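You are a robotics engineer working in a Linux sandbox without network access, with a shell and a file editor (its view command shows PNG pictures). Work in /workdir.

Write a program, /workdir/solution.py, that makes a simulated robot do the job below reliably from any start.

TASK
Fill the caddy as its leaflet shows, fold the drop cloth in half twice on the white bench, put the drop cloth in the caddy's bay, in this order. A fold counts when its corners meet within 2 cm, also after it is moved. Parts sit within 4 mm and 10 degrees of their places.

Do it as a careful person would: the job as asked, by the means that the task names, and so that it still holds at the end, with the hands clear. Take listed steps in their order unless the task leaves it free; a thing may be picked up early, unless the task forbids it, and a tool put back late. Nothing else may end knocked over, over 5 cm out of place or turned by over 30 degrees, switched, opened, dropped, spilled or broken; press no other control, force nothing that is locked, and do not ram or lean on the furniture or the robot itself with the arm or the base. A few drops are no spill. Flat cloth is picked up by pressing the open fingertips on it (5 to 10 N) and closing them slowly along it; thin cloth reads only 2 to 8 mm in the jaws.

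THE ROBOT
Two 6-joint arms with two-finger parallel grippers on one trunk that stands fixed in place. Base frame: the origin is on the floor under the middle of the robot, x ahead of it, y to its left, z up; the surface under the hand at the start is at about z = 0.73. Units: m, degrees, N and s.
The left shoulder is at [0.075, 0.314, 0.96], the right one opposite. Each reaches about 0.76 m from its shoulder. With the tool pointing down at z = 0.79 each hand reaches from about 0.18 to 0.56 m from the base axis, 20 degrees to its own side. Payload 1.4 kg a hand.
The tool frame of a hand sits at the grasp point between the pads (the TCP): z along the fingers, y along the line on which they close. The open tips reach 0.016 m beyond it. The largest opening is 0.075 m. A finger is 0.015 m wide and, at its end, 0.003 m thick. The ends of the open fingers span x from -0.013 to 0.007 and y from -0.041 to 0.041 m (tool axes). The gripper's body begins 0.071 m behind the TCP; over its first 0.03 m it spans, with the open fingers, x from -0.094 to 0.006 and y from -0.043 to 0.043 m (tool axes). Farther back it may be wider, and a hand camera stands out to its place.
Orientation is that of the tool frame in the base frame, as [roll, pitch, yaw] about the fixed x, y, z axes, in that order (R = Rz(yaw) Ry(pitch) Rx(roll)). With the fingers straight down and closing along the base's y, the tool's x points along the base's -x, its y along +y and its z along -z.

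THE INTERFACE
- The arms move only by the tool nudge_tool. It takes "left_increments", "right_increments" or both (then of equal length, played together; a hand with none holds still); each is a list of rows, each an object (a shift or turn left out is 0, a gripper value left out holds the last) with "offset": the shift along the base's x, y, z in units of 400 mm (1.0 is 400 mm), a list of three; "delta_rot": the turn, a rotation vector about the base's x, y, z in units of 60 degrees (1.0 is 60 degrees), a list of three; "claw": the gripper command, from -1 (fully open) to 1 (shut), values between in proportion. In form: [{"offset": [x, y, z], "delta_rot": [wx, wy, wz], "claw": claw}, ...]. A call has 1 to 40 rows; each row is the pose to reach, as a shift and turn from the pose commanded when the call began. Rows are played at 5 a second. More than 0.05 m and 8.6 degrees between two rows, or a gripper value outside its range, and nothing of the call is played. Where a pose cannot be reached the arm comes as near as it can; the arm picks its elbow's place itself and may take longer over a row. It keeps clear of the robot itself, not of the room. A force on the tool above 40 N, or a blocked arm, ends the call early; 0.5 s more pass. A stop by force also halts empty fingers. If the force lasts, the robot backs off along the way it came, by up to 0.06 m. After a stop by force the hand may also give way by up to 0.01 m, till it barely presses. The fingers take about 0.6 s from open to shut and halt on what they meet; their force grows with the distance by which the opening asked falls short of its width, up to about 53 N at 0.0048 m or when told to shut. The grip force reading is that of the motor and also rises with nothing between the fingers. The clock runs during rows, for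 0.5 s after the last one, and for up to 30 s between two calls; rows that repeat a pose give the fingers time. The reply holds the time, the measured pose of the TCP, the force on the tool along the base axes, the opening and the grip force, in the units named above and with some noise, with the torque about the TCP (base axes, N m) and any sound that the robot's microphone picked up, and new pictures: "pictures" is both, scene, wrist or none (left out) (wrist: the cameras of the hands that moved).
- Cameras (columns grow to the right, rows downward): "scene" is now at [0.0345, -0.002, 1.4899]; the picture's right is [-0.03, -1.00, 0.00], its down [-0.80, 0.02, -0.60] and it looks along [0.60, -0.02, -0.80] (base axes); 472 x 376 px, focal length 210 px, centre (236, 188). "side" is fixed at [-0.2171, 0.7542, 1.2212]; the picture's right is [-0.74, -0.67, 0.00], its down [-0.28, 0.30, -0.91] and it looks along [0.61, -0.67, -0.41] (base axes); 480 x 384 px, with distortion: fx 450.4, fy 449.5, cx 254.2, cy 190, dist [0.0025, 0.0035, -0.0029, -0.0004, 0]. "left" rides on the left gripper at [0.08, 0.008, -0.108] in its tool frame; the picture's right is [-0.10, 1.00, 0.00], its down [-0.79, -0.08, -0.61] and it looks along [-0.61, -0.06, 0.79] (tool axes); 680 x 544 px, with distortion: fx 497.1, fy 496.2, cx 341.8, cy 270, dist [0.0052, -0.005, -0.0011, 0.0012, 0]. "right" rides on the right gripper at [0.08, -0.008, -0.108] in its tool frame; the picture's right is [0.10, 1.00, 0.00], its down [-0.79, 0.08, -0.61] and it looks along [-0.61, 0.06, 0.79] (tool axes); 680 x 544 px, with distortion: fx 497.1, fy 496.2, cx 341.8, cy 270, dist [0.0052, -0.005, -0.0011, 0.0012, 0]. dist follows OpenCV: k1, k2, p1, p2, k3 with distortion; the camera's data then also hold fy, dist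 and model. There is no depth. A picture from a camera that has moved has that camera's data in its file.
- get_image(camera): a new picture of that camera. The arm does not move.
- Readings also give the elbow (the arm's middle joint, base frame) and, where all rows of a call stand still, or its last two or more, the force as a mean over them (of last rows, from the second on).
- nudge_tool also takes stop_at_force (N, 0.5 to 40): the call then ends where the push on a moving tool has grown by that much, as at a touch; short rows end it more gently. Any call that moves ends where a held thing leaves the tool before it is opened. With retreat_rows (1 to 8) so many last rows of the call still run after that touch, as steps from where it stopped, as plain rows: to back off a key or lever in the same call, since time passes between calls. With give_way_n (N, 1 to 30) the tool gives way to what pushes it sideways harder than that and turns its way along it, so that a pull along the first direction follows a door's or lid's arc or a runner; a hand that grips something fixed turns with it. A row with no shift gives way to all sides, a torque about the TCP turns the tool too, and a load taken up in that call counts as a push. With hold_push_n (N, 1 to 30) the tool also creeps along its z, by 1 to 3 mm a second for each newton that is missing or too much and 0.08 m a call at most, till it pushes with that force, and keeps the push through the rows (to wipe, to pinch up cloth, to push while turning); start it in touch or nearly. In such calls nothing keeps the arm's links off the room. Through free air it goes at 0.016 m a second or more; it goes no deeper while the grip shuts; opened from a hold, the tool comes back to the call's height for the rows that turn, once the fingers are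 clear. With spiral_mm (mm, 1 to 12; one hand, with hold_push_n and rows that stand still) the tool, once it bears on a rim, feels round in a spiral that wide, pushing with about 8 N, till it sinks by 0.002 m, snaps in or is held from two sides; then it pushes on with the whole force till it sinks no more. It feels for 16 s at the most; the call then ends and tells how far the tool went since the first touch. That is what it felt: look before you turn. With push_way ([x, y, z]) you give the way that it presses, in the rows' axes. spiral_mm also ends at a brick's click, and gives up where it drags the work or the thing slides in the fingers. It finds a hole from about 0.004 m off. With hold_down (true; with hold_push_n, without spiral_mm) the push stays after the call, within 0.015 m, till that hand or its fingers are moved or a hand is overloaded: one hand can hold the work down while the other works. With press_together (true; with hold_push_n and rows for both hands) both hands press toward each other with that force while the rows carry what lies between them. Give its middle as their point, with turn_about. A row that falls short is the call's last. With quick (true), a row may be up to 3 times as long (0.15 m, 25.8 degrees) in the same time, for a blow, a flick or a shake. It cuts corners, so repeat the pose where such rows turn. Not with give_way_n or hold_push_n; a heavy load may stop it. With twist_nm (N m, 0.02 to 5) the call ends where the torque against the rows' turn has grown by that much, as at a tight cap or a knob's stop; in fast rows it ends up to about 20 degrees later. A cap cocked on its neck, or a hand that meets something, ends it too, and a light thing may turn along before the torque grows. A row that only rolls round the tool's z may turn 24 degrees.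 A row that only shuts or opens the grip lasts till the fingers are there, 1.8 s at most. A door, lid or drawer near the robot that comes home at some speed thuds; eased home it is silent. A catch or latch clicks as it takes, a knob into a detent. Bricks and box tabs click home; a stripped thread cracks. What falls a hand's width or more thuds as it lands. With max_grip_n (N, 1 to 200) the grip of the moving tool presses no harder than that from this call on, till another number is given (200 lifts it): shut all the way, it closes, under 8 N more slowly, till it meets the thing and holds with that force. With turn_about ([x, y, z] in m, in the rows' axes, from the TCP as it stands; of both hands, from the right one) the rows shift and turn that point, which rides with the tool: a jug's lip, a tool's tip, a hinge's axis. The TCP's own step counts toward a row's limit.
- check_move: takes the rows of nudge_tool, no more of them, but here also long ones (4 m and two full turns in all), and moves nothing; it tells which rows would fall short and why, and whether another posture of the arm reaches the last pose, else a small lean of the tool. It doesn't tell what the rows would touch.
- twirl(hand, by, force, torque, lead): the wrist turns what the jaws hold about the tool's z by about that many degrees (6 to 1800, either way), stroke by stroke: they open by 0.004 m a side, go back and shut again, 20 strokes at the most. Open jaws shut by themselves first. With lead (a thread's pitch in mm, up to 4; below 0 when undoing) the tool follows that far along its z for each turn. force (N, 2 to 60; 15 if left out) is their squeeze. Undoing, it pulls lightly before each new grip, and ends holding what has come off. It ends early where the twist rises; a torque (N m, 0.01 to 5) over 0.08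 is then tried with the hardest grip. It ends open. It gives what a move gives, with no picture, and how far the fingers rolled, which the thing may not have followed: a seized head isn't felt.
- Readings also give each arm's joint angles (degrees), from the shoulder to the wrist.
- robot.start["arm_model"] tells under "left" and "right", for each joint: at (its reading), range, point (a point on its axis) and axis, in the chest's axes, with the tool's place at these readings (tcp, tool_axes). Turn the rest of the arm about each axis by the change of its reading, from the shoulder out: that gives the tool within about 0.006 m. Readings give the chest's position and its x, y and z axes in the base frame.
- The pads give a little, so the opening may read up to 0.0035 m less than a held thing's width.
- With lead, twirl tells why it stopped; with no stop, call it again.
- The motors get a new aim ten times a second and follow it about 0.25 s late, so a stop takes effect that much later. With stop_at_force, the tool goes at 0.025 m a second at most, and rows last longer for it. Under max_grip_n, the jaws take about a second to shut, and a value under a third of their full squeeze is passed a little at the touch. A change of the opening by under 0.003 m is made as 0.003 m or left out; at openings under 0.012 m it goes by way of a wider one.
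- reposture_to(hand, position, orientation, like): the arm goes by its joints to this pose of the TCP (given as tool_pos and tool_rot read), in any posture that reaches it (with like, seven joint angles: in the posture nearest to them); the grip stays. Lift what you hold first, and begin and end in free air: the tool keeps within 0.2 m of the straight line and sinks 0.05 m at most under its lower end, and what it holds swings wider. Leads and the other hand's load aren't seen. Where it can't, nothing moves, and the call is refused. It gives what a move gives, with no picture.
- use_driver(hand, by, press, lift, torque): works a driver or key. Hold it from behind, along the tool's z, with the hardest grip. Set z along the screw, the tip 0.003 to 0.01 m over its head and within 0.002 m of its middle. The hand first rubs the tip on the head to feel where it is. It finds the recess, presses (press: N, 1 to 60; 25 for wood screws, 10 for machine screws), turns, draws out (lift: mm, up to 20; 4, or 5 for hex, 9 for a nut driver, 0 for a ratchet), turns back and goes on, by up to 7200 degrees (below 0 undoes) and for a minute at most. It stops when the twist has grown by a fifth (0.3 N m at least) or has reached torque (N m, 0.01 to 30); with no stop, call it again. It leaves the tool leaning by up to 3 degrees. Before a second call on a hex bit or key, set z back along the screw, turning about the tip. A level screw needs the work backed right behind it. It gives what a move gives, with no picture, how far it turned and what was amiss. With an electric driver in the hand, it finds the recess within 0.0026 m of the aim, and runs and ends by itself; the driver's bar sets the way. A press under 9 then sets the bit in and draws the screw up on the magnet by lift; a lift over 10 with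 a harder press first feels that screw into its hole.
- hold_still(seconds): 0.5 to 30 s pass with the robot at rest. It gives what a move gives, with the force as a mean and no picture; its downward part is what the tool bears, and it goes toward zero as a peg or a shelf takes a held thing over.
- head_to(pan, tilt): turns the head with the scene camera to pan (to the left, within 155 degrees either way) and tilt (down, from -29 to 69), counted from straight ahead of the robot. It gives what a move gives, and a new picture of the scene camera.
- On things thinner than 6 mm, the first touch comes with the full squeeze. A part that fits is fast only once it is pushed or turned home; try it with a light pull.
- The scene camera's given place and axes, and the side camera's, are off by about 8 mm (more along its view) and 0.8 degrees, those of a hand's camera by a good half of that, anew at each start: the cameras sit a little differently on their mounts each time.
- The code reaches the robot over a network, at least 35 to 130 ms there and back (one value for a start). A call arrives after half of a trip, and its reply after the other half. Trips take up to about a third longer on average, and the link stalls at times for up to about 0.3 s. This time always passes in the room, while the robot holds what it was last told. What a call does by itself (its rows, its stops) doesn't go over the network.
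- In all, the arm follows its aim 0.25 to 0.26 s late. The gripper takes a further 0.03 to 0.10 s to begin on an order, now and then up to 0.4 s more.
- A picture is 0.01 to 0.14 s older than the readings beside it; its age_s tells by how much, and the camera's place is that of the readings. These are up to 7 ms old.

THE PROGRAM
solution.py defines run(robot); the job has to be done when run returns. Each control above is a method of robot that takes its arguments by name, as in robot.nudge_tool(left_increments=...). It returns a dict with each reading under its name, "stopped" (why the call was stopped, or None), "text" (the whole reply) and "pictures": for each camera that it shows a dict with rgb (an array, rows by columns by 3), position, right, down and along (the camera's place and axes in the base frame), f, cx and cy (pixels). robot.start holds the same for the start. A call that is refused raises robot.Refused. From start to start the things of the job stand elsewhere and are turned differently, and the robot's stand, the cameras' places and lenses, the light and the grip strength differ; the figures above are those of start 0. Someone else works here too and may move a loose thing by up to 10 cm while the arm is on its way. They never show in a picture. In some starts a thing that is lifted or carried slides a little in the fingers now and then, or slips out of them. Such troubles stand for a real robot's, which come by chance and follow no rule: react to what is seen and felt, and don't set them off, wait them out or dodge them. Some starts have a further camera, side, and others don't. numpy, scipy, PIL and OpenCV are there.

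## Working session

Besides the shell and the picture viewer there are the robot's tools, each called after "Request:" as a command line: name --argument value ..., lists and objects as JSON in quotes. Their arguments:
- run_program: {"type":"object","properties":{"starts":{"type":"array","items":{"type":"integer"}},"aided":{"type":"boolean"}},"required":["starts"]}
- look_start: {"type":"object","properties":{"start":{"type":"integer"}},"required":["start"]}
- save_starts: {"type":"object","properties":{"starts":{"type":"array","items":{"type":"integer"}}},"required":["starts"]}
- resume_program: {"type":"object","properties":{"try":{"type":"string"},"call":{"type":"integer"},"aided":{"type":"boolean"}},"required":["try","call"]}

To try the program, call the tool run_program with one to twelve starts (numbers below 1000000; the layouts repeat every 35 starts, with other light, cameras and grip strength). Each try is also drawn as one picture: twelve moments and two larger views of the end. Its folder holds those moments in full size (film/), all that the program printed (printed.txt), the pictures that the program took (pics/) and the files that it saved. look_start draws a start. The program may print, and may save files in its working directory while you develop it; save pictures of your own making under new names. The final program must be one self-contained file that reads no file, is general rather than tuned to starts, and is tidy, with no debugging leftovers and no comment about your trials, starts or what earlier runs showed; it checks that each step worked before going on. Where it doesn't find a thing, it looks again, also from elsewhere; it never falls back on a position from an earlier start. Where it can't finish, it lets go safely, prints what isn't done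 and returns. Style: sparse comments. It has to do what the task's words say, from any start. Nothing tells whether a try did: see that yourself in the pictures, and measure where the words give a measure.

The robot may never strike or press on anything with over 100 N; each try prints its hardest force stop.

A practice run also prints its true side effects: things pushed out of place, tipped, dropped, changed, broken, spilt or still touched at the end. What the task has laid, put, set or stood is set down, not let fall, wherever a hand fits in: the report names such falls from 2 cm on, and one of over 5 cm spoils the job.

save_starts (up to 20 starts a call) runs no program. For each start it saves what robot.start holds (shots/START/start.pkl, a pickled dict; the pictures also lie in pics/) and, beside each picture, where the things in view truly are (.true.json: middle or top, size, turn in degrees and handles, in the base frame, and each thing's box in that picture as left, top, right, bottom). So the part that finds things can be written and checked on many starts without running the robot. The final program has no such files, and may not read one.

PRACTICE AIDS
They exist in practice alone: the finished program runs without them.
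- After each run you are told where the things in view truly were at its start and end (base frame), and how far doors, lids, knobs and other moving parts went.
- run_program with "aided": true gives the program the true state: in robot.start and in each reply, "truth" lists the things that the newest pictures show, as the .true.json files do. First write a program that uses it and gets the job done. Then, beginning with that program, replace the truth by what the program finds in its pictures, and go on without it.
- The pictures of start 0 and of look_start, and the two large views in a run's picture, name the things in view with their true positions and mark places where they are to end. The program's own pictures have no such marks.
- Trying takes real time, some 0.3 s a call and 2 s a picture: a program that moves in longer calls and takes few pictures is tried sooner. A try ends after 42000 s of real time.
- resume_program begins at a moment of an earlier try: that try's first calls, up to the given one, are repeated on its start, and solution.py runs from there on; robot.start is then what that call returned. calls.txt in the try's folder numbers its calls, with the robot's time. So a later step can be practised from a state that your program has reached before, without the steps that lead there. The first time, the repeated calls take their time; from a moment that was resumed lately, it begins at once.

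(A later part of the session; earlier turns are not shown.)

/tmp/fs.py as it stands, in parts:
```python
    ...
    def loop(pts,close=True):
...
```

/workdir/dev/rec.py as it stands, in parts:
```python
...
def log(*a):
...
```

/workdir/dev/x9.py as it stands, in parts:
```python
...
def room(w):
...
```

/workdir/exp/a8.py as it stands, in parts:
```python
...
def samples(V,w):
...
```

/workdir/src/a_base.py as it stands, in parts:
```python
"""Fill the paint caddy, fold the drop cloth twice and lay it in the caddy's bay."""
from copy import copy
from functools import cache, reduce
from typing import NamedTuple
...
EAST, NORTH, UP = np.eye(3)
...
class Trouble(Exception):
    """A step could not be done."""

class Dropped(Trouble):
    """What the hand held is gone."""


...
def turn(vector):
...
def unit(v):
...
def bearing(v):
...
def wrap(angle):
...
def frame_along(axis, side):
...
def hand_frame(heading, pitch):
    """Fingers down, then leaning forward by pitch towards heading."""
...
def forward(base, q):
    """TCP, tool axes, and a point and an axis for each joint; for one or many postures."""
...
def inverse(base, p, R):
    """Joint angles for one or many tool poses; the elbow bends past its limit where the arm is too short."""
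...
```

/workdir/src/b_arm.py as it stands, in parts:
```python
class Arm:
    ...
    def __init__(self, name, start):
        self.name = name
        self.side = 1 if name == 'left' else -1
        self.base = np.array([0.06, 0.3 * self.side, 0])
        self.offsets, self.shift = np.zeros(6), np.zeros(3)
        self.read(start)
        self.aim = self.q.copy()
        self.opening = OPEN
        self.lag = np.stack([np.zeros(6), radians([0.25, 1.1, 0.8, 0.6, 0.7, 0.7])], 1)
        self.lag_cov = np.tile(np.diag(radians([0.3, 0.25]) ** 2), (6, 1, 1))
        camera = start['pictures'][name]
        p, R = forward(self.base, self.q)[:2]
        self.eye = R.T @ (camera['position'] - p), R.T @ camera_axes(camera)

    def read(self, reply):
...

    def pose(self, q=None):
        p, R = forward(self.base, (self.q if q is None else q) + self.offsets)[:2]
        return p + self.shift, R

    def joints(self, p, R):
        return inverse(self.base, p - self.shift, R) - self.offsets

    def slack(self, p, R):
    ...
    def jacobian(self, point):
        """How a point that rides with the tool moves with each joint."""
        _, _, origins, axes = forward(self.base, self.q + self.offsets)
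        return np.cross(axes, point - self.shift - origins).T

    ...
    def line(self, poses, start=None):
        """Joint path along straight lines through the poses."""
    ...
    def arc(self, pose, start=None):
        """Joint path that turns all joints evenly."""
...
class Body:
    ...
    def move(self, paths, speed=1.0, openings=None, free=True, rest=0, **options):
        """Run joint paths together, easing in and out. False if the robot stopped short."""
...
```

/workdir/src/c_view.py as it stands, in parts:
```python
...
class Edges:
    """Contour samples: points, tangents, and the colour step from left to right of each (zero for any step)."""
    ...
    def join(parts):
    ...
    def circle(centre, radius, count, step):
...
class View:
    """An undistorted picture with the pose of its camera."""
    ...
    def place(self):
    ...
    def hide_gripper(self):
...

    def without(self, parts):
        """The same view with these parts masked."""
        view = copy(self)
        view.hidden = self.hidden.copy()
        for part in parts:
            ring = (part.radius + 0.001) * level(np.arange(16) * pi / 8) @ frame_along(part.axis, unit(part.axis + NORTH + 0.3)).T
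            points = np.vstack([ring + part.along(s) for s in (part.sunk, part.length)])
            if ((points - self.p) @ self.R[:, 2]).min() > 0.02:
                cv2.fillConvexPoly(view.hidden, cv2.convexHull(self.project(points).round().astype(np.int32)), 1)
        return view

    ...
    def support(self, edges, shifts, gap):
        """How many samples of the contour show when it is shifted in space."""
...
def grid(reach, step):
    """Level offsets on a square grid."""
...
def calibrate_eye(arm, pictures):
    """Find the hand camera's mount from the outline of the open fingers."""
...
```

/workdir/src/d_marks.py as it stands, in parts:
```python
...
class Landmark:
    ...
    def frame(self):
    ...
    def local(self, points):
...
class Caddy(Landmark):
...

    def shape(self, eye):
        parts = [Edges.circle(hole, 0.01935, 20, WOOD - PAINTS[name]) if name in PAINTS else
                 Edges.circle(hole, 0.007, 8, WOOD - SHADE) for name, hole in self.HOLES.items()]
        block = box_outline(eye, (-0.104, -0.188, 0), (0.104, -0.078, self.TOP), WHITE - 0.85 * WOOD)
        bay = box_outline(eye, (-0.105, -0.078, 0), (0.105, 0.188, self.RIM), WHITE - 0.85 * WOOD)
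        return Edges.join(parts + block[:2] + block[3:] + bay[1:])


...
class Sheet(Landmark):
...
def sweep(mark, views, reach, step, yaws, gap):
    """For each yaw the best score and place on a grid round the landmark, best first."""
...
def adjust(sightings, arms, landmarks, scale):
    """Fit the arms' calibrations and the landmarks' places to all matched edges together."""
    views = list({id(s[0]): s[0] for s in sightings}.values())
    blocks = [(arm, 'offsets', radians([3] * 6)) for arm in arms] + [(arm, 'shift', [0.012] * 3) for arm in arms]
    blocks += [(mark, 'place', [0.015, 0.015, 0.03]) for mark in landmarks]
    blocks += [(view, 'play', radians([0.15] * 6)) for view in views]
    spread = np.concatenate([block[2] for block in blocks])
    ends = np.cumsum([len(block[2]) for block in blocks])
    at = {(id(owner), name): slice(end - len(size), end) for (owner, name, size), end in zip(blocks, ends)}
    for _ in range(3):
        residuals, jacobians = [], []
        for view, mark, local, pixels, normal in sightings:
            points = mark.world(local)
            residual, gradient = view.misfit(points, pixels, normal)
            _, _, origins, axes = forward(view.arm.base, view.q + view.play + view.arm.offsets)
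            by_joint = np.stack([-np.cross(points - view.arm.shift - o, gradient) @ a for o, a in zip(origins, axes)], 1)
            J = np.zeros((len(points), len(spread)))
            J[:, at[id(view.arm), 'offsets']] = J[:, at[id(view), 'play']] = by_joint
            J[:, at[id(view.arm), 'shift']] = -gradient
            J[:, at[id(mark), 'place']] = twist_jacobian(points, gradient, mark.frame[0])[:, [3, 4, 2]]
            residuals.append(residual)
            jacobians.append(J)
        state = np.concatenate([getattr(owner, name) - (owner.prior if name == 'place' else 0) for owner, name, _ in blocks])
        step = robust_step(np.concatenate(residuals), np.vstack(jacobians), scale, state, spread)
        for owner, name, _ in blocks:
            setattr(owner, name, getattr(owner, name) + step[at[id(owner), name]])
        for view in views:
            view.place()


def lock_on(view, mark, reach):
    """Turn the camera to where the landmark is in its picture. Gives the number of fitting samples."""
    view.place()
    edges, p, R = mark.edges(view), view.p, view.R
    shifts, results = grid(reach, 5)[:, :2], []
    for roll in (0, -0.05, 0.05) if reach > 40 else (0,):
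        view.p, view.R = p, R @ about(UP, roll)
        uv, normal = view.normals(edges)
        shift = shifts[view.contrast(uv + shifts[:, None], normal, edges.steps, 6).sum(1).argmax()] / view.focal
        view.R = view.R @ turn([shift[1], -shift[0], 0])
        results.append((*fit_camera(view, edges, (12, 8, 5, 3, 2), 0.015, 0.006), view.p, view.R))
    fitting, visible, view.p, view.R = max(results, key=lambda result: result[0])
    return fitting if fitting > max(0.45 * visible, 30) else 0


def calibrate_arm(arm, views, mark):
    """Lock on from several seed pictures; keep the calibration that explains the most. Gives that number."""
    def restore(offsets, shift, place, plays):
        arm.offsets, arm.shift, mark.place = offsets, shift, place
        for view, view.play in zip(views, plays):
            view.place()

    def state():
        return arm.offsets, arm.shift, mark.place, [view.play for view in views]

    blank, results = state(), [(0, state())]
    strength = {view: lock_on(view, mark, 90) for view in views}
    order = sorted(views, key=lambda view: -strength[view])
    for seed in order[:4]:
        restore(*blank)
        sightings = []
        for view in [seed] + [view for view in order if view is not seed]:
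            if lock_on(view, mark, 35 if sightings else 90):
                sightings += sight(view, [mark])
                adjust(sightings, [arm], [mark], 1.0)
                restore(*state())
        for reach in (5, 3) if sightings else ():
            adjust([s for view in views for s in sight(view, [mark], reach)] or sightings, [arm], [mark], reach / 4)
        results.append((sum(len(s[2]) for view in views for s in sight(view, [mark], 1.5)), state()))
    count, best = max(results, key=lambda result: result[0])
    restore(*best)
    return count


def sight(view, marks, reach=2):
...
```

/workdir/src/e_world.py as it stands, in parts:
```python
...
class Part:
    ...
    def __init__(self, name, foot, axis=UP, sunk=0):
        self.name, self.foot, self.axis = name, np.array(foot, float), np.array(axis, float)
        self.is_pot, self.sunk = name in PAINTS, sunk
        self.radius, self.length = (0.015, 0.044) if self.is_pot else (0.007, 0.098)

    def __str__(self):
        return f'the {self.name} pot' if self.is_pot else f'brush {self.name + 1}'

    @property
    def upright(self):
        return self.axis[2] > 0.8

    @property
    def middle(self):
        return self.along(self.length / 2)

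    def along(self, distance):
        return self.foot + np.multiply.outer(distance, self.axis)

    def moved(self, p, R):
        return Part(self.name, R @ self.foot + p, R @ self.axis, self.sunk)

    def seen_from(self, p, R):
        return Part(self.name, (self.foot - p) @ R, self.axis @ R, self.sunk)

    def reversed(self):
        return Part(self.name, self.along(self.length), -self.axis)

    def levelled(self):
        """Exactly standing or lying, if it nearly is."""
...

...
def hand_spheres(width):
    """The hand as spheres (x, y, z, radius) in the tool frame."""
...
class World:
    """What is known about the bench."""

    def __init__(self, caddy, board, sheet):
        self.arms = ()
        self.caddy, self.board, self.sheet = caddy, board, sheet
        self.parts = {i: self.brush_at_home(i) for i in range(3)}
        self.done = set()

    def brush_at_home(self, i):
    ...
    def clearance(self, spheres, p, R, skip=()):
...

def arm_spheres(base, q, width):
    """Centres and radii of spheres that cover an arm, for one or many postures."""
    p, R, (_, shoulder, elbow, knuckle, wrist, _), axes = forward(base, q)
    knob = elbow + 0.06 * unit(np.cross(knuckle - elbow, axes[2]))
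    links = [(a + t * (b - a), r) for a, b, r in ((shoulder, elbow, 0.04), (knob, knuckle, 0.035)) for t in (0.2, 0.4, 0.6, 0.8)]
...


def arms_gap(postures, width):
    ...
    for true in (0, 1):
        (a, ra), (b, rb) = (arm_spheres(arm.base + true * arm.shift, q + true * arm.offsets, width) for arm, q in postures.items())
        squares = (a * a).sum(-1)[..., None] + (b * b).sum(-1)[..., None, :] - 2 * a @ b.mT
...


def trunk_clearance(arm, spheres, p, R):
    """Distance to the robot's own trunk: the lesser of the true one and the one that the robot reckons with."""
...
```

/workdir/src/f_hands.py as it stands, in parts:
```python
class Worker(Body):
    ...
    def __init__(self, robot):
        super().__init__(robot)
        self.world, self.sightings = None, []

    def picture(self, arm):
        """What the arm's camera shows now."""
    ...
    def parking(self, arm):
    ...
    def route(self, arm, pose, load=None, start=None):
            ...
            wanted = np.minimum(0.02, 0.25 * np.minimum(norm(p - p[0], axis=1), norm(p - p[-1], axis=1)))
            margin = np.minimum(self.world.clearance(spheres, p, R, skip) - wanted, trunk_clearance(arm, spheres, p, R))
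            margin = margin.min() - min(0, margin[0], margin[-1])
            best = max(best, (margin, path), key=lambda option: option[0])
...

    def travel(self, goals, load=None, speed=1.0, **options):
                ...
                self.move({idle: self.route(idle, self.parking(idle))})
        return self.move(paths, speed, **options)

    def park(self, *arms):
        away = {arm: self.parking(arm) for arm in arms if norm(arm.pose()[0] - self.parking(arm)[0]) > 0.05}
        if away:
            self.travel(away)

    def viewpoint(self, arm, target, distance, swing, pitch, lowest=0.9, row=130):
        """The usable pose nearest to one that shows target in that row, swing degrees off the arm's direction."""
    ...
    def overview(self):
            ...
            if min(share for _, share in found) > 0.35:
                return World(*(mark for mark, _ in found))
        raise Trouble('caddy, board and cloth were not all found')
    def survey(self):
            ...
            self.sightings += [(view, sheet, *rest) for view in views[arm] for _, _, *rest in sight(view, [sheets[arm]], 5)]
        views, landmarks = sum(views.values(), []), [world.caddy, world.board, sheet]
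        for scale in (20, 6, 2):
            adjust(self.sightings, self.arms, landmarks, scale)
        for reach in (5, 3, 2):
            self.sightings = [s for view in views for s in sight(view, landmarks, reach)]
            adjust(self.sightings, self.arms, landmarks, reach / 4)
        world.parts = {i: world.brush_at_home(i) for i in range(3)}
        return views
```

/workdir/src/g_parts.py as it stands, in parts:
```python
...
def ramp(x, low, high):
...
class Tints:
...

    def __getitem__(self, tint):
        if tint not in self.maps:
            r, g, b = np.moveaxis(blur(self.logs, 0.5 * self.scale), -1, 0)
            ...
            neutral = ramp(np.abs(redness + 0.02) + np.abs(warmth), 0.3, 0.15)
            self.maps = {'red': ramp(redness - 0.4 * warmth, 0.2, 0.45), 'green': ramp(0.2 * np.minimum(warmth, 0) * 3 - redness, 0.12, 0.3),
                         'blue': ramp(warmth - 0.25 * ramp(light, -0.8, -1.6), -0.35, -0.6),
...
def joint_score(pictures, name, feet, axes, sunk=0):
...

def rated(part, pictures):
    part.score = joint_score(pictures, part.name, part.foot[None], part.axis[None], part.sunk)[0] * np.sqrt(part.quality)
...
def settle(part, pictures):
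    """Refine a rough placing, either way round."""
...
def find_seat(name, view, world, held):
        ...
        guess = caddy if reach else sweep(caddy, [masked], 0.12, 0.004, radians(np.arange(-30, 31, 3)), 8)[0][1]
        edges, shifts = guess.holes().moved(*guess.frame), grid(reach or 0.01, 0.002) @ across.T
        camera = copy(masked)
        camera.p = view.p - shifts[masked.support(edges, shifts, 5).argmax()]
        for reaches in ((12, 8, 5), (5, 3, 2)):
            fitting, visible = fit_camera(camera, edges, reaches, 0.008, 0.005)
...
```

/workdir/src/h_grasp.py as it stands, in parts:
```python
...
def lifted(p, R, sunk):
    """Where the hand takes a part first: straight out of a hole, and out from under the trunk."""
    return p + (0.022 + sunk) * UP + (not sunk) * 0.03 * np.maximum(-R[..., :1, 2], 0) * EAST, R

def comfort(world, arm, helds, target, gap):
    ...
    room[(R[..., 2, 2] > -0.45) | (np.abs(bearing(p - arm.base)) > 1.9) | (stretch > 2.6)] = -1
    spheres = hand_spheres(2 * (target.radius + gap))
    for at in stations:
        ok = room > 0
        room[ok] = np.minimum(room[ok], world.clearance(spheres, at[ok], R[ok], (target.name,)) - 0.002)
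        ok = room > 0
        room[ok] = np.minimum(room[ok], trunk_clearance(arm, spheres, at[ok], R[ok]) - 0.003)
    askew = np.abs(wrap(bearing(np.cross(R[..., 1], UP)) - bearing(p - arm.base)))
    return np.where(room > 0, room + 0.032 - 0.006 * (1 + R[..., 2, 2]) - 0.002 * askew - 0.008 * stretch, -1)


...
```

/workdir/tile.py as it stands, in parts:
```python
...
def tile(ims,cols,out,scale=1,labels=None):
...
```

View /tmp/s.png

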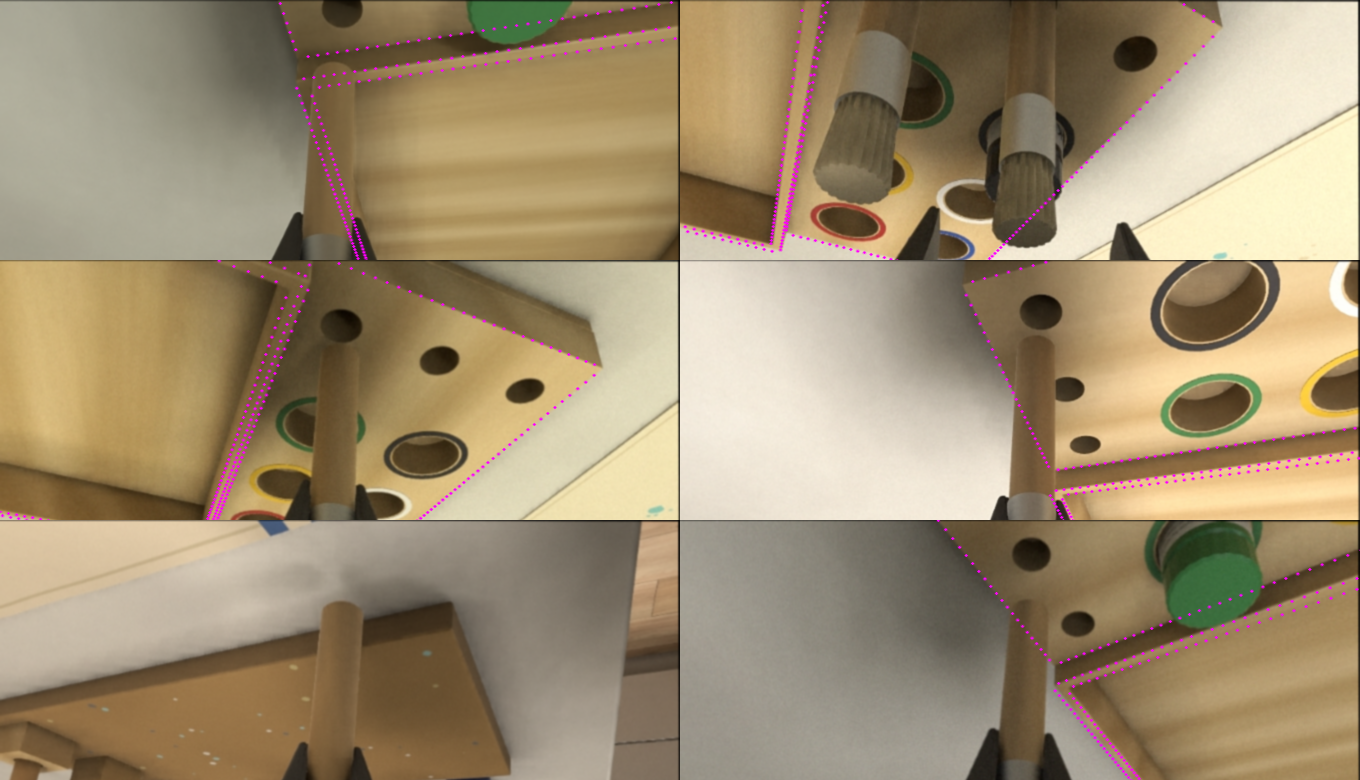

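```bash
cd /workdir; cp -r src /tmp/src_016; python - <<'E'
def sub(p,a,b,n=1):
    s=open(p).read();assert s.count(a)>=1,(p,a);assert n==0 or s.count(a)==n,(p,a,s.count(a));open(p,'w').write(s.replace(a,b))
B='src/b_arm.py'
sub('src/a_base.py','''class Dropped(Trouble):''','''class Blocked(Trouble):
    """The arm did not get where it was sent."""


class Dropped(Trouble):''')
sub(B,'''        self.offsets, self.shift = np.zeros(6), np.zeros(3)
''','''        self.offsets, self.shift, self.tilt = np.zeros(6), np.zeros(3), np.zeros(3)
''')
sub(B,'''    def pose(self, q=None):
        p, R = forward(self.base, (self.q if q is None else q) + self.offsets)[:2]
        return p + self.shift, R

    def joints(self, p, R):
        return inverse(self.base, p - self.shift, R) - self.offsets
''','''    @property
    def mount(self):
        """The shift and turn by which the whole arm is off."""
        pivot, R = self.base + 0.96 * UP, turn(self.tilt + [0.002 * self.side, -0.015, 0])
        return pivot - R @ pivot + self.shift, R

    def chain(self, q=None):
        """Like forward, but as the arm truly stands."""
        origin, M = self.mount
        p, R, points, axes = forward(self.base, (self.q if q is None else q) + self.offsets)
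        return p @ M.T + origin, M @ R, points @ M.T + origin, axes @ M.T

    def pose(self, q=None):
        return self.chain(q)[:2]

    def joints(self, p, R):
        origin, M = self.mount
        return inverse(self.base, (p - origin) @ M, M.T @ R) - self.offsets
''')
sub(B,'''        _, _, origins, axes = forward(self.base, self.q + self.offsets)
        return np.cross(axes, point - self.shift - origins).T''','''        _, _, origins, axes = self.chain()
        return np.cross(axes, point - origins).T''')
D='src/d_marks.py'
sub(D,'''    blocks = [(arm, 'offsets', radians([3] * 6)) for arm in arms] + [(arm, 'shift', [0.012] * 3) for arm in arms]
''','''    blocks = [(arm, name, spread) for arm in arms for name, spread in
              (('offsets', radians([3] * 6)), ('shift', [0.012] * 3), ('tilt', [0.004, 0.004, 0.0001]))]
''')
sub(D,'''            _, _, origins, axes = forward(view.arm.base, view.q + view.play + view.arm.offsets)
            by_joint = np.stack([-np.cross(points - view.arm.shift - o, gradient) @ a for o, a in zip(origins, axes)], 1)
''','''            _, _, origins, axes = view.arm.chain(view.q + view.play)
            by_joint = np.stack([-np.cross(points - o, gradient) @ a for o, a in zip(origins, axes)], 1)
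''')
sub(D,'''            J[:, at[id(view.arm), 'shift']] = -gradient
''','''            J[:, at[id(view.arm), 'shift']] = -gradient
            J[:, at[id(view.arm), 'tilt']] = -np.cross(points - origins[1], gradient)
''')
sub(D,'''def lock_on(view, mark, reach):
    """Turn the camera to where the landmark is in its picture. Gives the number of fitting samples."""
    view.place()
    edges, p, R = mark.edges(view), view.p, view.R
''','''def lock_on(view, marks, reach):
    """Turn the camera to where the landmarks are in its picture. Gives the number of fitting samples."""
    view.place()
    edges, p, R = Edges.join([mark.edges(view) for mark in marks]), view.p, view.R
''')
sub(D,'''    def restore(offsets, shift, place, plays):
        arm.offsets, arm.shift, mark.place = offsets, shift, place''','''    def restore(offsets, shift, tilt, place, plays):
        arm.offsets, arm.shift, arm.tilt, mark.place = offsets, shift, tilt, place''')
sub(D,"return arm.offsets, arm.shift, mark.place,","return arm.offsets, arm.shift, arm.tilt, mark.place,")
sub(D,"lock_on(view, mark, 90) for","lock_on(view, [mark], 90) for")
sub(D,"if lock_on(view, mark, 35 if","if lock_on(view, [mark], 35 if")
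sub(D,'''    def shape(self, eye):
        parts = [Edges.circle(hole, 0.01935, 20,''','''    def rims(self, eye):
        """The upper edges of the block and of the bay's walls."""
        loops = [[(x, y, z) for x, y in ((-w, b), (-w, a), (w, a), (w, b), (-w, b))] for w, a, b, z in
                 ((0.104, -0.188, -0.078, self.TOP), (0.105, -0.078, 0.188, self.RIM), (0.1, -0.073, 0.183, self.RIM))]
        loops[0] = loops[0][:5 if eye[1] < -0.078 else 4]
        return Edges.join([Edges.line(a, b, int(norm(np.subtract(a, b)) / 0.006), 0) for loop in loops for a, b in zip(loop, loop[1:])])

    def shape(self, eye):
        parts = [Edges.circle(hole, 0.01935, 20,''')
Ew='src/e_world.py'
sub(Ew,'''def arm_spheres(base, q, width):
    """Centres and radii of spheres that cover an arm, for one or many postures."""
    p, R, (_, shoulder, elbow, knuckle, wrist, _), axes = forward(base, q)
''','''def arm_spheres(chain, width):
    """Centres and radii of spheres that cover an arm, for one or many postures."""
    p, R, (_, shoulder, elbow, knuckle, wrist, _), axes = chain
''')
sub(Ew,"(arm_spheres(arm.base + true * arm.shift, q + true * arm.offsets, width) for arm, q in postures.items())","(arm_spheres(arm.chain(q) if true else forward(arm.base, q), width) for arm, q in postures.items())")
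F='src/f_hands.py'
sub(F,'''        views, landmarks = sum(views.values(), []), [world.caddy, world.board, sheet]
        for scale in (20, 6, 2):
            adjust(self.sightings, self.arms, landmarks, scale)
        for reach in (5, 3, 2):
            self.sightings = [s for view in views for s in sight(view, landmarks, reach)]
            adjust(self.sightings, self.arms, landmarks, reach / 4)
        world.parts''','''        views, landmarks = sum(views.values(), []), [world.caddy, world.board, sheet]
        for scale in (20, 6, 2):
            adjust(sightings, self.arms, landmarks, scale)
        for arm in (None, *self.arms):
            for reach in (5, 3, 2):
                sightings = [s for view in views for s in sight(view, landmarks, reach)]
                adjust(sightings, self.arms, landmarks, reach / 4)
        world.parts''')
s=open(F).read()
i=s.index("        views, landmarks = sum(views.values(), [])")
s=s[:i]+'''        views, landmarks = sum(views.values(), []), [world.caddy, world.board, sheet]
        for _ in range(2):
            for scale in (20, 6, 2):
                adjust(sightings, self.arms, landmarks, scale)
            for reach in (5, 3, 2):
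                sightings = [s for view in views for s in sight(view, landmarks, reach)]
                adjust(sightings, self.arms, landmarks, reach / 4)
            for view in self.look_across() if len(views) == 2 * len(shots[self.left]) else ():
                views.append(view)
                sightings += sight(view, landmarks) if lock_on(view, landmarks, 35) else []
        world.parts = {i: world.brush_at_home(i) for i in range(3)}
        return views

    def look_across(self):
        """Low pictures from where each arm reaches over to the other's side."""
        world, views = self.world, []
        for arm, target in ((self.right, world.board.frame[0]), (self.left, world.caddy.frame[0])):
            for x, y in ((0.3, 0.02), (0.35, 0.08)):
                p = np.array([x, -y * arm.side + 0.5 * (world.sheet.place[1] - 0.04), 0.875])
                heading = bearing(p - arm.base)
                heading += np.clip(wrap(bearing(target - p) - heading), -0.4, 0.4) * (y < 0.05)
                self.travel({arm: (p, hand_frame(heading, 0.35 + 3 * y))}, rest=1, pictures='wrist')
                views.append(self.picture(arm))
        return views
'''
s=s.replace("self.sightings","sightings").replace("self.world, sightings = None, []","self.world = None")
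open(F,'w').write(s)
E
sed -n 84,140p src/f_hands.py
```

```text
    def survey(self):
        """Calibrate both arms on the landmarks. Gives the pictures taken."""
        world = self.world
        holes, board, sheet = world.caddy.world([0, -0.12, 0.02]), world.board.frame[0], world.sheet
        wishes = {self.left: [(board + [-0.06, 0, 0], 0.42, 0, -15), (board + [-0.14, 0.02, 0], 0.36, 10, -25),
                              (board + [0.03, 0.03, 0], 0.36, 50, -5), (board + [0.17, 0.02, 0], 0.36, 0, -15),
                              (board + [0.13, 0, 0], 0.32, -50, 5), (board + [0.1, -0.03, 0], 0.3, 30, 25),
                              (sheet.world([0.08, 0.05, 0]), 0.34, 0, 25), (sheet.world([-0.13, 0.12, 0]), 0.33, -30, 5)],
                  self.right: [(holes, 0.36, 0, -5), (holes, 0.26, -45, 5), (holes, 0.22, 0, 35), (holes, 0.24, 45, 15),
                               (sheet.world([-0.1, -0.08, 0]), 0.33, 20, 5), (sheet.world([0.1, -0.08, 0]), 0.32, -20, 25),
                               (holes, 0.2, 15, -15), (world.caddy.frame[0], 0.36, -15, 15)]}
        shots = {arm: [] for arm in self.arms}
        for pair in zip(*wishes.values()):
            goals = {arm: self.viewpoint(arm, *wish) or self.parking(arm) for arm, wish in zip(wishes, pair)}
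            if goals[self.left][0][1] - goals[self.right][0][1] < 0.25:
                goals[self.right] = self.parking(self.right)
            self.move({arm: arm.arc(pose) for arm, pose in goals.items()}, rest=1, pictures='wrist')
            for arm in goals:
                shots[arm].append((self.reply['pictures'][arm.name], arm.q))
        views, sheets = {}, {}
        for arm, mark in zip(self.arms, (world.board, world.caddy)):
            if not calibrate_eye(arm, [picture for picture, _ in shots[arm]]):
                raise Trouble(f'the {arm.name} camera does not show its fingers')
            views[arm] = [View(picture, arm, q).hide_gripper() for picture, q in shots[arm]]
            if calibrate_arm(arm, views[arm], mark) < 150:
                raise Trouble(f'the {arm.name} camera does not show its landmark')
            sheets[arm] = sweep(sheet, views[arm], 0.04, 0.004, radians(np.arange(-4, 5)), 4)[0][1]
        sightings = [s for arm, mark in zip(self.arms, (world.board, world.caddy))
                          for view in views[arm] for s in sight(view, [mark])]
        for arm in self.arms:
            sightings += [(view, sheet, *rest) for view in views[arm] for _, _, *rest in sight(view, [sheets[arm]], 5)]
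        views, landmarks = sum(views.values(), []), [world.caddy, world.board, sheet]
        for _ in range(2):
            for scale in (20, 6, 2):
                adjust(sightings, self.arms, landmarks, scale)
            for reach in (5, 3, 2):
                sightings = [s for view in views for s in sight(view, landmarks, reach)]
                adjust(sightings, self.arms, landmarks, reach / 4)
            for view in self.look_across() if len(views) == 2 * len(shots[self.left]) else ():
                views.append(view)
                sightings += sight(view, landmarks) if lock_on(view, landmarks, 35) else []
        world.parts = {i: world.brush_at_home(i) for i in range(3)}
        return views

    def look_across(self):
        """Low pictures from where each arm reaches over to the other's side."""
        world, views = self.world, []
        for arm, target in ((self.right, world.board.frame[0]), (self.left, world.caddy.frame[0])):
            for x, y in ((0.3, 0.02), (0.35, 0.08)):
                p = np.array([x, -y * arm.side + 0.5 * (world.sheet.place[1] - 0.04), 0.875])
                heading = bearing(p - arm.base)
                heading += np.clip(wrap(bearing(target - p) - heading), -0.4, 0.4) * (y < 0.05)
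                self.travel({arm: (p, hand_frame(heading, 0.35 + 3 * y))}, rest=1, pictures='wrist')
                views.append(self.picture(arm))
        return views
```

```bash
cd /workdir; python - <<'E'
def sub(p,a,b,n=1):
    s=open(p).read();assert s.count(a)>=1,(p,a);assert n==0 or s.count(a)==n,(p,a,s.count(a));open(p,'w').write(s.replace(a,b))
F='src/f_hands.py';s=open(F).read()
s=s[:s.index("    def survey(self):")]+'''    def look_down(self):
        """Pictures of the landmarks from high up and from many sides, with the postures."""
        world = self.world
        holes, board, sheet = world.caddy.world([0, -0.12, 0.02]), world.board.frame[0], world.sheet
        wishes = {self.left: [(board + [-0.06, 0, 0], 0.42, 0, -15), (board + [-0.14, 0.02, 0], 0.36, 10, -25),
                              (board + [0.03, 0.03, 0], 0.36, 50, -5), (board + [0.17, 0.02, 0], 0.36, 0, -15),
                              (board + [0.13, 0, 0], 0.32, -50, 5), (board + [0.1, -0.03, 0], 0.3, 30, 25),
                              (sheet.world([0.08, 0.05, 0]), 0.34, 0, 25), (sheet.world([-0.13, 0.12, 0]), 0.33, -30, 5)],
                  self.right: [(holes, 0.36, 0, -5), (holes, 0.26, -45, 5), (holes, 0.22, 0, 35), (holes, 0.24, 45, 15),
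                               (sheet.world([-0.1, -0.08, 0]), 0.33, 20, 5), (sheet.world([0.1, -0.08, 0]), 0.32, -20, 25),
                               (holes, 0.2, 15, -15), (world.caddy.frame[0], 0.36, -15, 15)]}
        shots = {arm: [] for arm in self.arms}
        for pair in zip(*wishes.values()):
            goals = {arm: self.viewpoint(arm, *wish) or self.parking(arm) for arm, wish in zip(wishes, pair)}
            if goals[self.left][0][1] - goals[self.right][0][1] < 0.25:
                goals[self.right] = self.parking(self.right)
            self.move({arm: arm.arc(pose) for arm, pose in goals.items()}, rest=1, pictures='wrist')
            for arm in goals:
                shots[arm].append((self.reply['pictures'][arm.name], arm.q))
        return shots

    def look_across(self):
        """Low pictures from where each arm reaches over to the other's side."""
        world, views = self.world, []
        for arm, mark in ((self.right, world.board), (self.left, world.caddy)):
            for x, y, pitch, swing in ((0.3, 0.02, 0.4, 0.4), (0.35, 0.08, 0.6, 0)):
                p = np.array([x, 0.5 * world.sheet.place[1] - 0.02 - y * arm.side, 0.875])
                heading = bearing(p - arm.base)
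                heading += np.clip(wrap(bearing(mark.frame[0] - p) - heading), -swing, swing)
                with suppress(Trouble):
                    self.travel({arm: (p, hand_frame(heading, pitch))}, rest=1, pictures='wrist')
                    views.append(self.picture(arm))
        return views

    def refine(self, sightings, views):
        """Adjust all to these sightings, and then to ever closer ones in the views."""
        world = self.world
        for scale in (20, 6, 2):
            adjust(sightings, self.arms, world.landmarks, scale)
        for reach in (5, 3, 2):
            sightings = [s for view in views for s in sight(view, world.landmarks, reach)]
            adjust(sightings, self.arms, world.landmarks, reach / 4)
        world.parts = {i: world.brush_at_home(i) for i in range(3)}
        return sightings

    def survey(self):
        """Calibrate both arms on the landmarks. Gives the pictures taken."""
        world, views, sightings = self.world, [], []
        for (arm, shots), mark in zip(self.look_down().items(), (world.board, world.caddy)):
            if not calibrate_eye(arm, [picture for picture, _ in shots]):
                raise Trouble(f'the {arm.name} camera does not show its fingers')
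            own = [View(picture, arm, q).hide_gripper() for picture, q in shots]
            if calibrate_arm(arm, own, mark) < 150:
                raise Trouble(f'the {arm.name} camera does not show its landmark')
            sheet = sweep(world.sheet, own, 0.04, 0.004, radians(np.arange(-4, 5)), 4)[0][1]
            sightings += [s for view in own for s in sight(view, [mark])]
            sightings += [(view, world.sheet, *rest) for view in own for _, _, *rest in sight(view, [sheet], 5)]
            views += own
        sightings = self.refine(sightings, views)
        low = [view for view in self.look_across() if lock_on(view, world.landmarks, 35)]
        log('low views', len(low))  #D
        self.refine(sightings + [s for view in low for s in sight(view, world.landmarks)], views + low)
        return views
'''
open(F,'w').write(s)
sub('src/a_base.py','from copy import copy\n','from contextlib import suppress\nfrom copy import copy\n')
sub('src/e_world.py','''        self.arms = ()
        self.caddy, self.board, self.sheet = caddy, board, sheet
''','''        self.arms = arms
        self.caddy, self.board, self.sheet = self.landmarks = caddy, board, sheet
''')
sub('src/e_world.py','def __init__(self, caddy, board, sheet):','def __init__(self, caddy, board, sheet, arms=()):')
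sub(F,"return World(*(mark for mark, _ in found))","return World(*(mark for mark, _ in found), self.arms)")
# travel
sub(F,'''        return self.move(paths, speed, **options)

    def park''','''        self.move(paths, speed, **options)
        for arm, (p, _) in goals.items():
            if norm(arm.pose()[0] - p) > 0.03:
                arm.shyness += 0.008
                raise Blocked(f'the {arm.name} hand was stopped on its way')

    def park''')
sub(F,"margin = np.minimum(self.world.clearance(spheres, p, R, skip) - wanted, trunk_clearance(arm, spheres, p, R))\n            margin = margin.min() - min(0, margin[0], margin[-1])",
"margins = self.world.clearance(spheres, p, R, skip) - wanted, 4 * (trunk_clearance(arm, spheres, p, R) - 0.4 * wanted)\n            margin = min(m.min() - min(0, m[0], m[-1]) for m in margins)")
H='src/h_grasp.py'
sub(H,"(not sunk) * 0.03 * np.maximum","(not sunk) * 0.045 * np.maximum")
sub(H,'''    spheres = hand_spheres(2 * (target.radius + gap))
    for at in stations:
        ok = room > 0
        room[ok] = np.minimum(room[ok], world.clearance(spheres, at[ok], R[ok], (target.name,)) - 0.002)
        ok = room > 0
        room[ok] = np.minimum(room[ok], trunk_clearance(arm, spheres, at[ok], R[ok]) - 0.003)
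    askew = np.abs(wrap(bearing(np.cross(R[..., 1], UP)) - bearing(p - arm.base)))
    return np.where(room > 0, room + 0.032 - 0.006 * (1 + R[..., 2, 2]) - 0.002 * askew - 0.008 * stretch, -1)
''','''    spheres, astray = hand_spheres(2 * (target.radius + gap)), ramp(-arm.side * target.foot[1], 0.1, 0.35)
    for at in stations:
        ok = room > 0
        room[ok] = np.minimum(room[ok], world.clearance(spheres, at[ok], R[ok], (target.name,)) - 0.002 - 0.008 * astray)
    for at in [*stations, *(at + rise * UP for at in stations[1:3] for rise in (0.04, 0.08))]:
        ok = room > 0
        room[ok] = np.minimum(room[ok], trunk_clearance(arm, spheres, at[ok], R[ok]) - 0.004)
    askew = np.abs(wrap(bearing(np.cross(R[..., 1], UP)) - bearing(p - arm.base)))
    worth = room + 0.032 - 0.006 * (1 + R[..., 2, 2]) - 0.002 * askew - 0.008 * stretch - 0.016 * astray
    return np.where(room > 0, np.maximum(worth, 0.001), -1)
''')
G='src/g_parts.py'
sub(G,'''def rated(part, pictures):''','''def find_near(part, pictures):
    """The part within two centimetres of where it should be, at any height."""
    frame = frame_along(unit(part.middle - pictures[0].view.p), pictures[0].view.R[:, 0])
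    shifts = np.vstack([grid(0.02, 0.002) + depth * UP for depth in np.arange(-2, 3) * 0.006]) @ frame.T
    scores = joint_score(pictures, part.name, part.foot + shifts, np.tile(part.axis, (len(shifts), 1)), part.sunk)
    best = shifts[np.argsort(-scores * (1 - 8 * norm(shifts, axis=1)))[:2]]
    return max((settle(part.moved(shift, np.eye(3)), pictures) for shift in best), key=lambda fit: fit.score)


def rated(part, pictures):''')
sub(G,'''    def __getitem__(self, tint):
        if tint not in self.maps:''','''    def without(self, parts):
        picture = copy(self)
        picture.view = self.view.without(parts)
        return picture

    def __getitem__(self, tint):
        if tint not in self.maps:''')
sub(G,"            self.maps = {'red'","            self.maps |= {'red'")
sub(G,'''        edges, shifts = guess.holes().moved(*guess.frame), grid(reach or 0.01, 0.002) @ across.T
        camera = copy(masked)
        camera.p = view.p - shifts[masked.support(edges, shifts, 5).argmax()]
''','''        holes, shifts = guess.holes().moved(*guess.frame), grid(reach or 0.01, 0.002) @ across.T
        camera, edges = copy(masked), Edges.join([holes, guess.rims(guess.local(view.p)).moved(*guess.frame)])
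        camera.p = view.p - shifts[masked.support(Edges.join([holes, guess.edges(view)]), shifts, 5).argmax()]
''')
E
sed -n '/^def find_seat/,$p' src/g_parts.py; grep -n "arm.shift\|\.shift" src/*.py
```

```text
def find_seat(name, view, world, held):
    """Where the picture shows the part's seat, or None. Corrects the caddy's place."""
    caddy = world.caddy
    masked = view.without([held.moved(*view.tool()), *(world.parts[other] for other in world.done)])
    across = frame_along(unit(world.seat(name).foot - view.p), view.R[:, 0])
    for reach in (0.006, 0.024, 0):
        guess = caddy if reach else sweep(caddy, [masked], 0.12, 0.004, radians(np.arange(-30, 31, 3)), 8)[0][1]
        holes, shifts = guess.holes().moved(*guess.frame), grid(reach or 0.01, 0.002) @ across.T
        camera, edges = copy(masked), Edges.join([holes, guess.rims(guess.local(view.p)).moved(*guess.frame)])
        camera.p = view.p - shifts[masked.support(Edges.join([holes, guess.edges(view)]), shifts, 5).argmax()]
        for reaches in ((12, 8, 5), (5, 3, 2)):
            fitting, visible = fit_camera(camera, edges, reaches, 0.008, 0.005)
        if fitting > 0.5 * visible + 10:
            R = view.R @ camera.R.T
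            seat = Part(name, guess.world([*Caddy.HOLES[name][:2], Caddy.FLOOR]), sunk=DEPTH).moved(view.p - R @ camera.p, R)
            caddy.place = guess.place + [0, 0, turn_of(R)[2]]
            caddy.place[:2] += (seat.foot - world.seat(name).foot)[:2]
            world.parts.update({other: world.seat(other) for other in world.done})
            return seat
    return None
src/b_arm.py:11:        self.offsets, self.shift, self.tilt = np.zeros(6), np.zeros(3), np.zeros(3)
src/b_arm.py:31:        return pivot - R @ pivot + self.shift, R
src/d_marks.py:164:        arm.offsets, arm.shift, arm.tilt, mark.place = offsets, shift, tilt, place
src/d_marks.py:169:        return arm.offsets, arm.shift, arm.tilt, mark.place, [view.play for view in views]
src/i_fill.py:108:        lever = norm((p + R @ held.foot - arm.base - arm.shift)[:2]) - SHOULDER[0]
```

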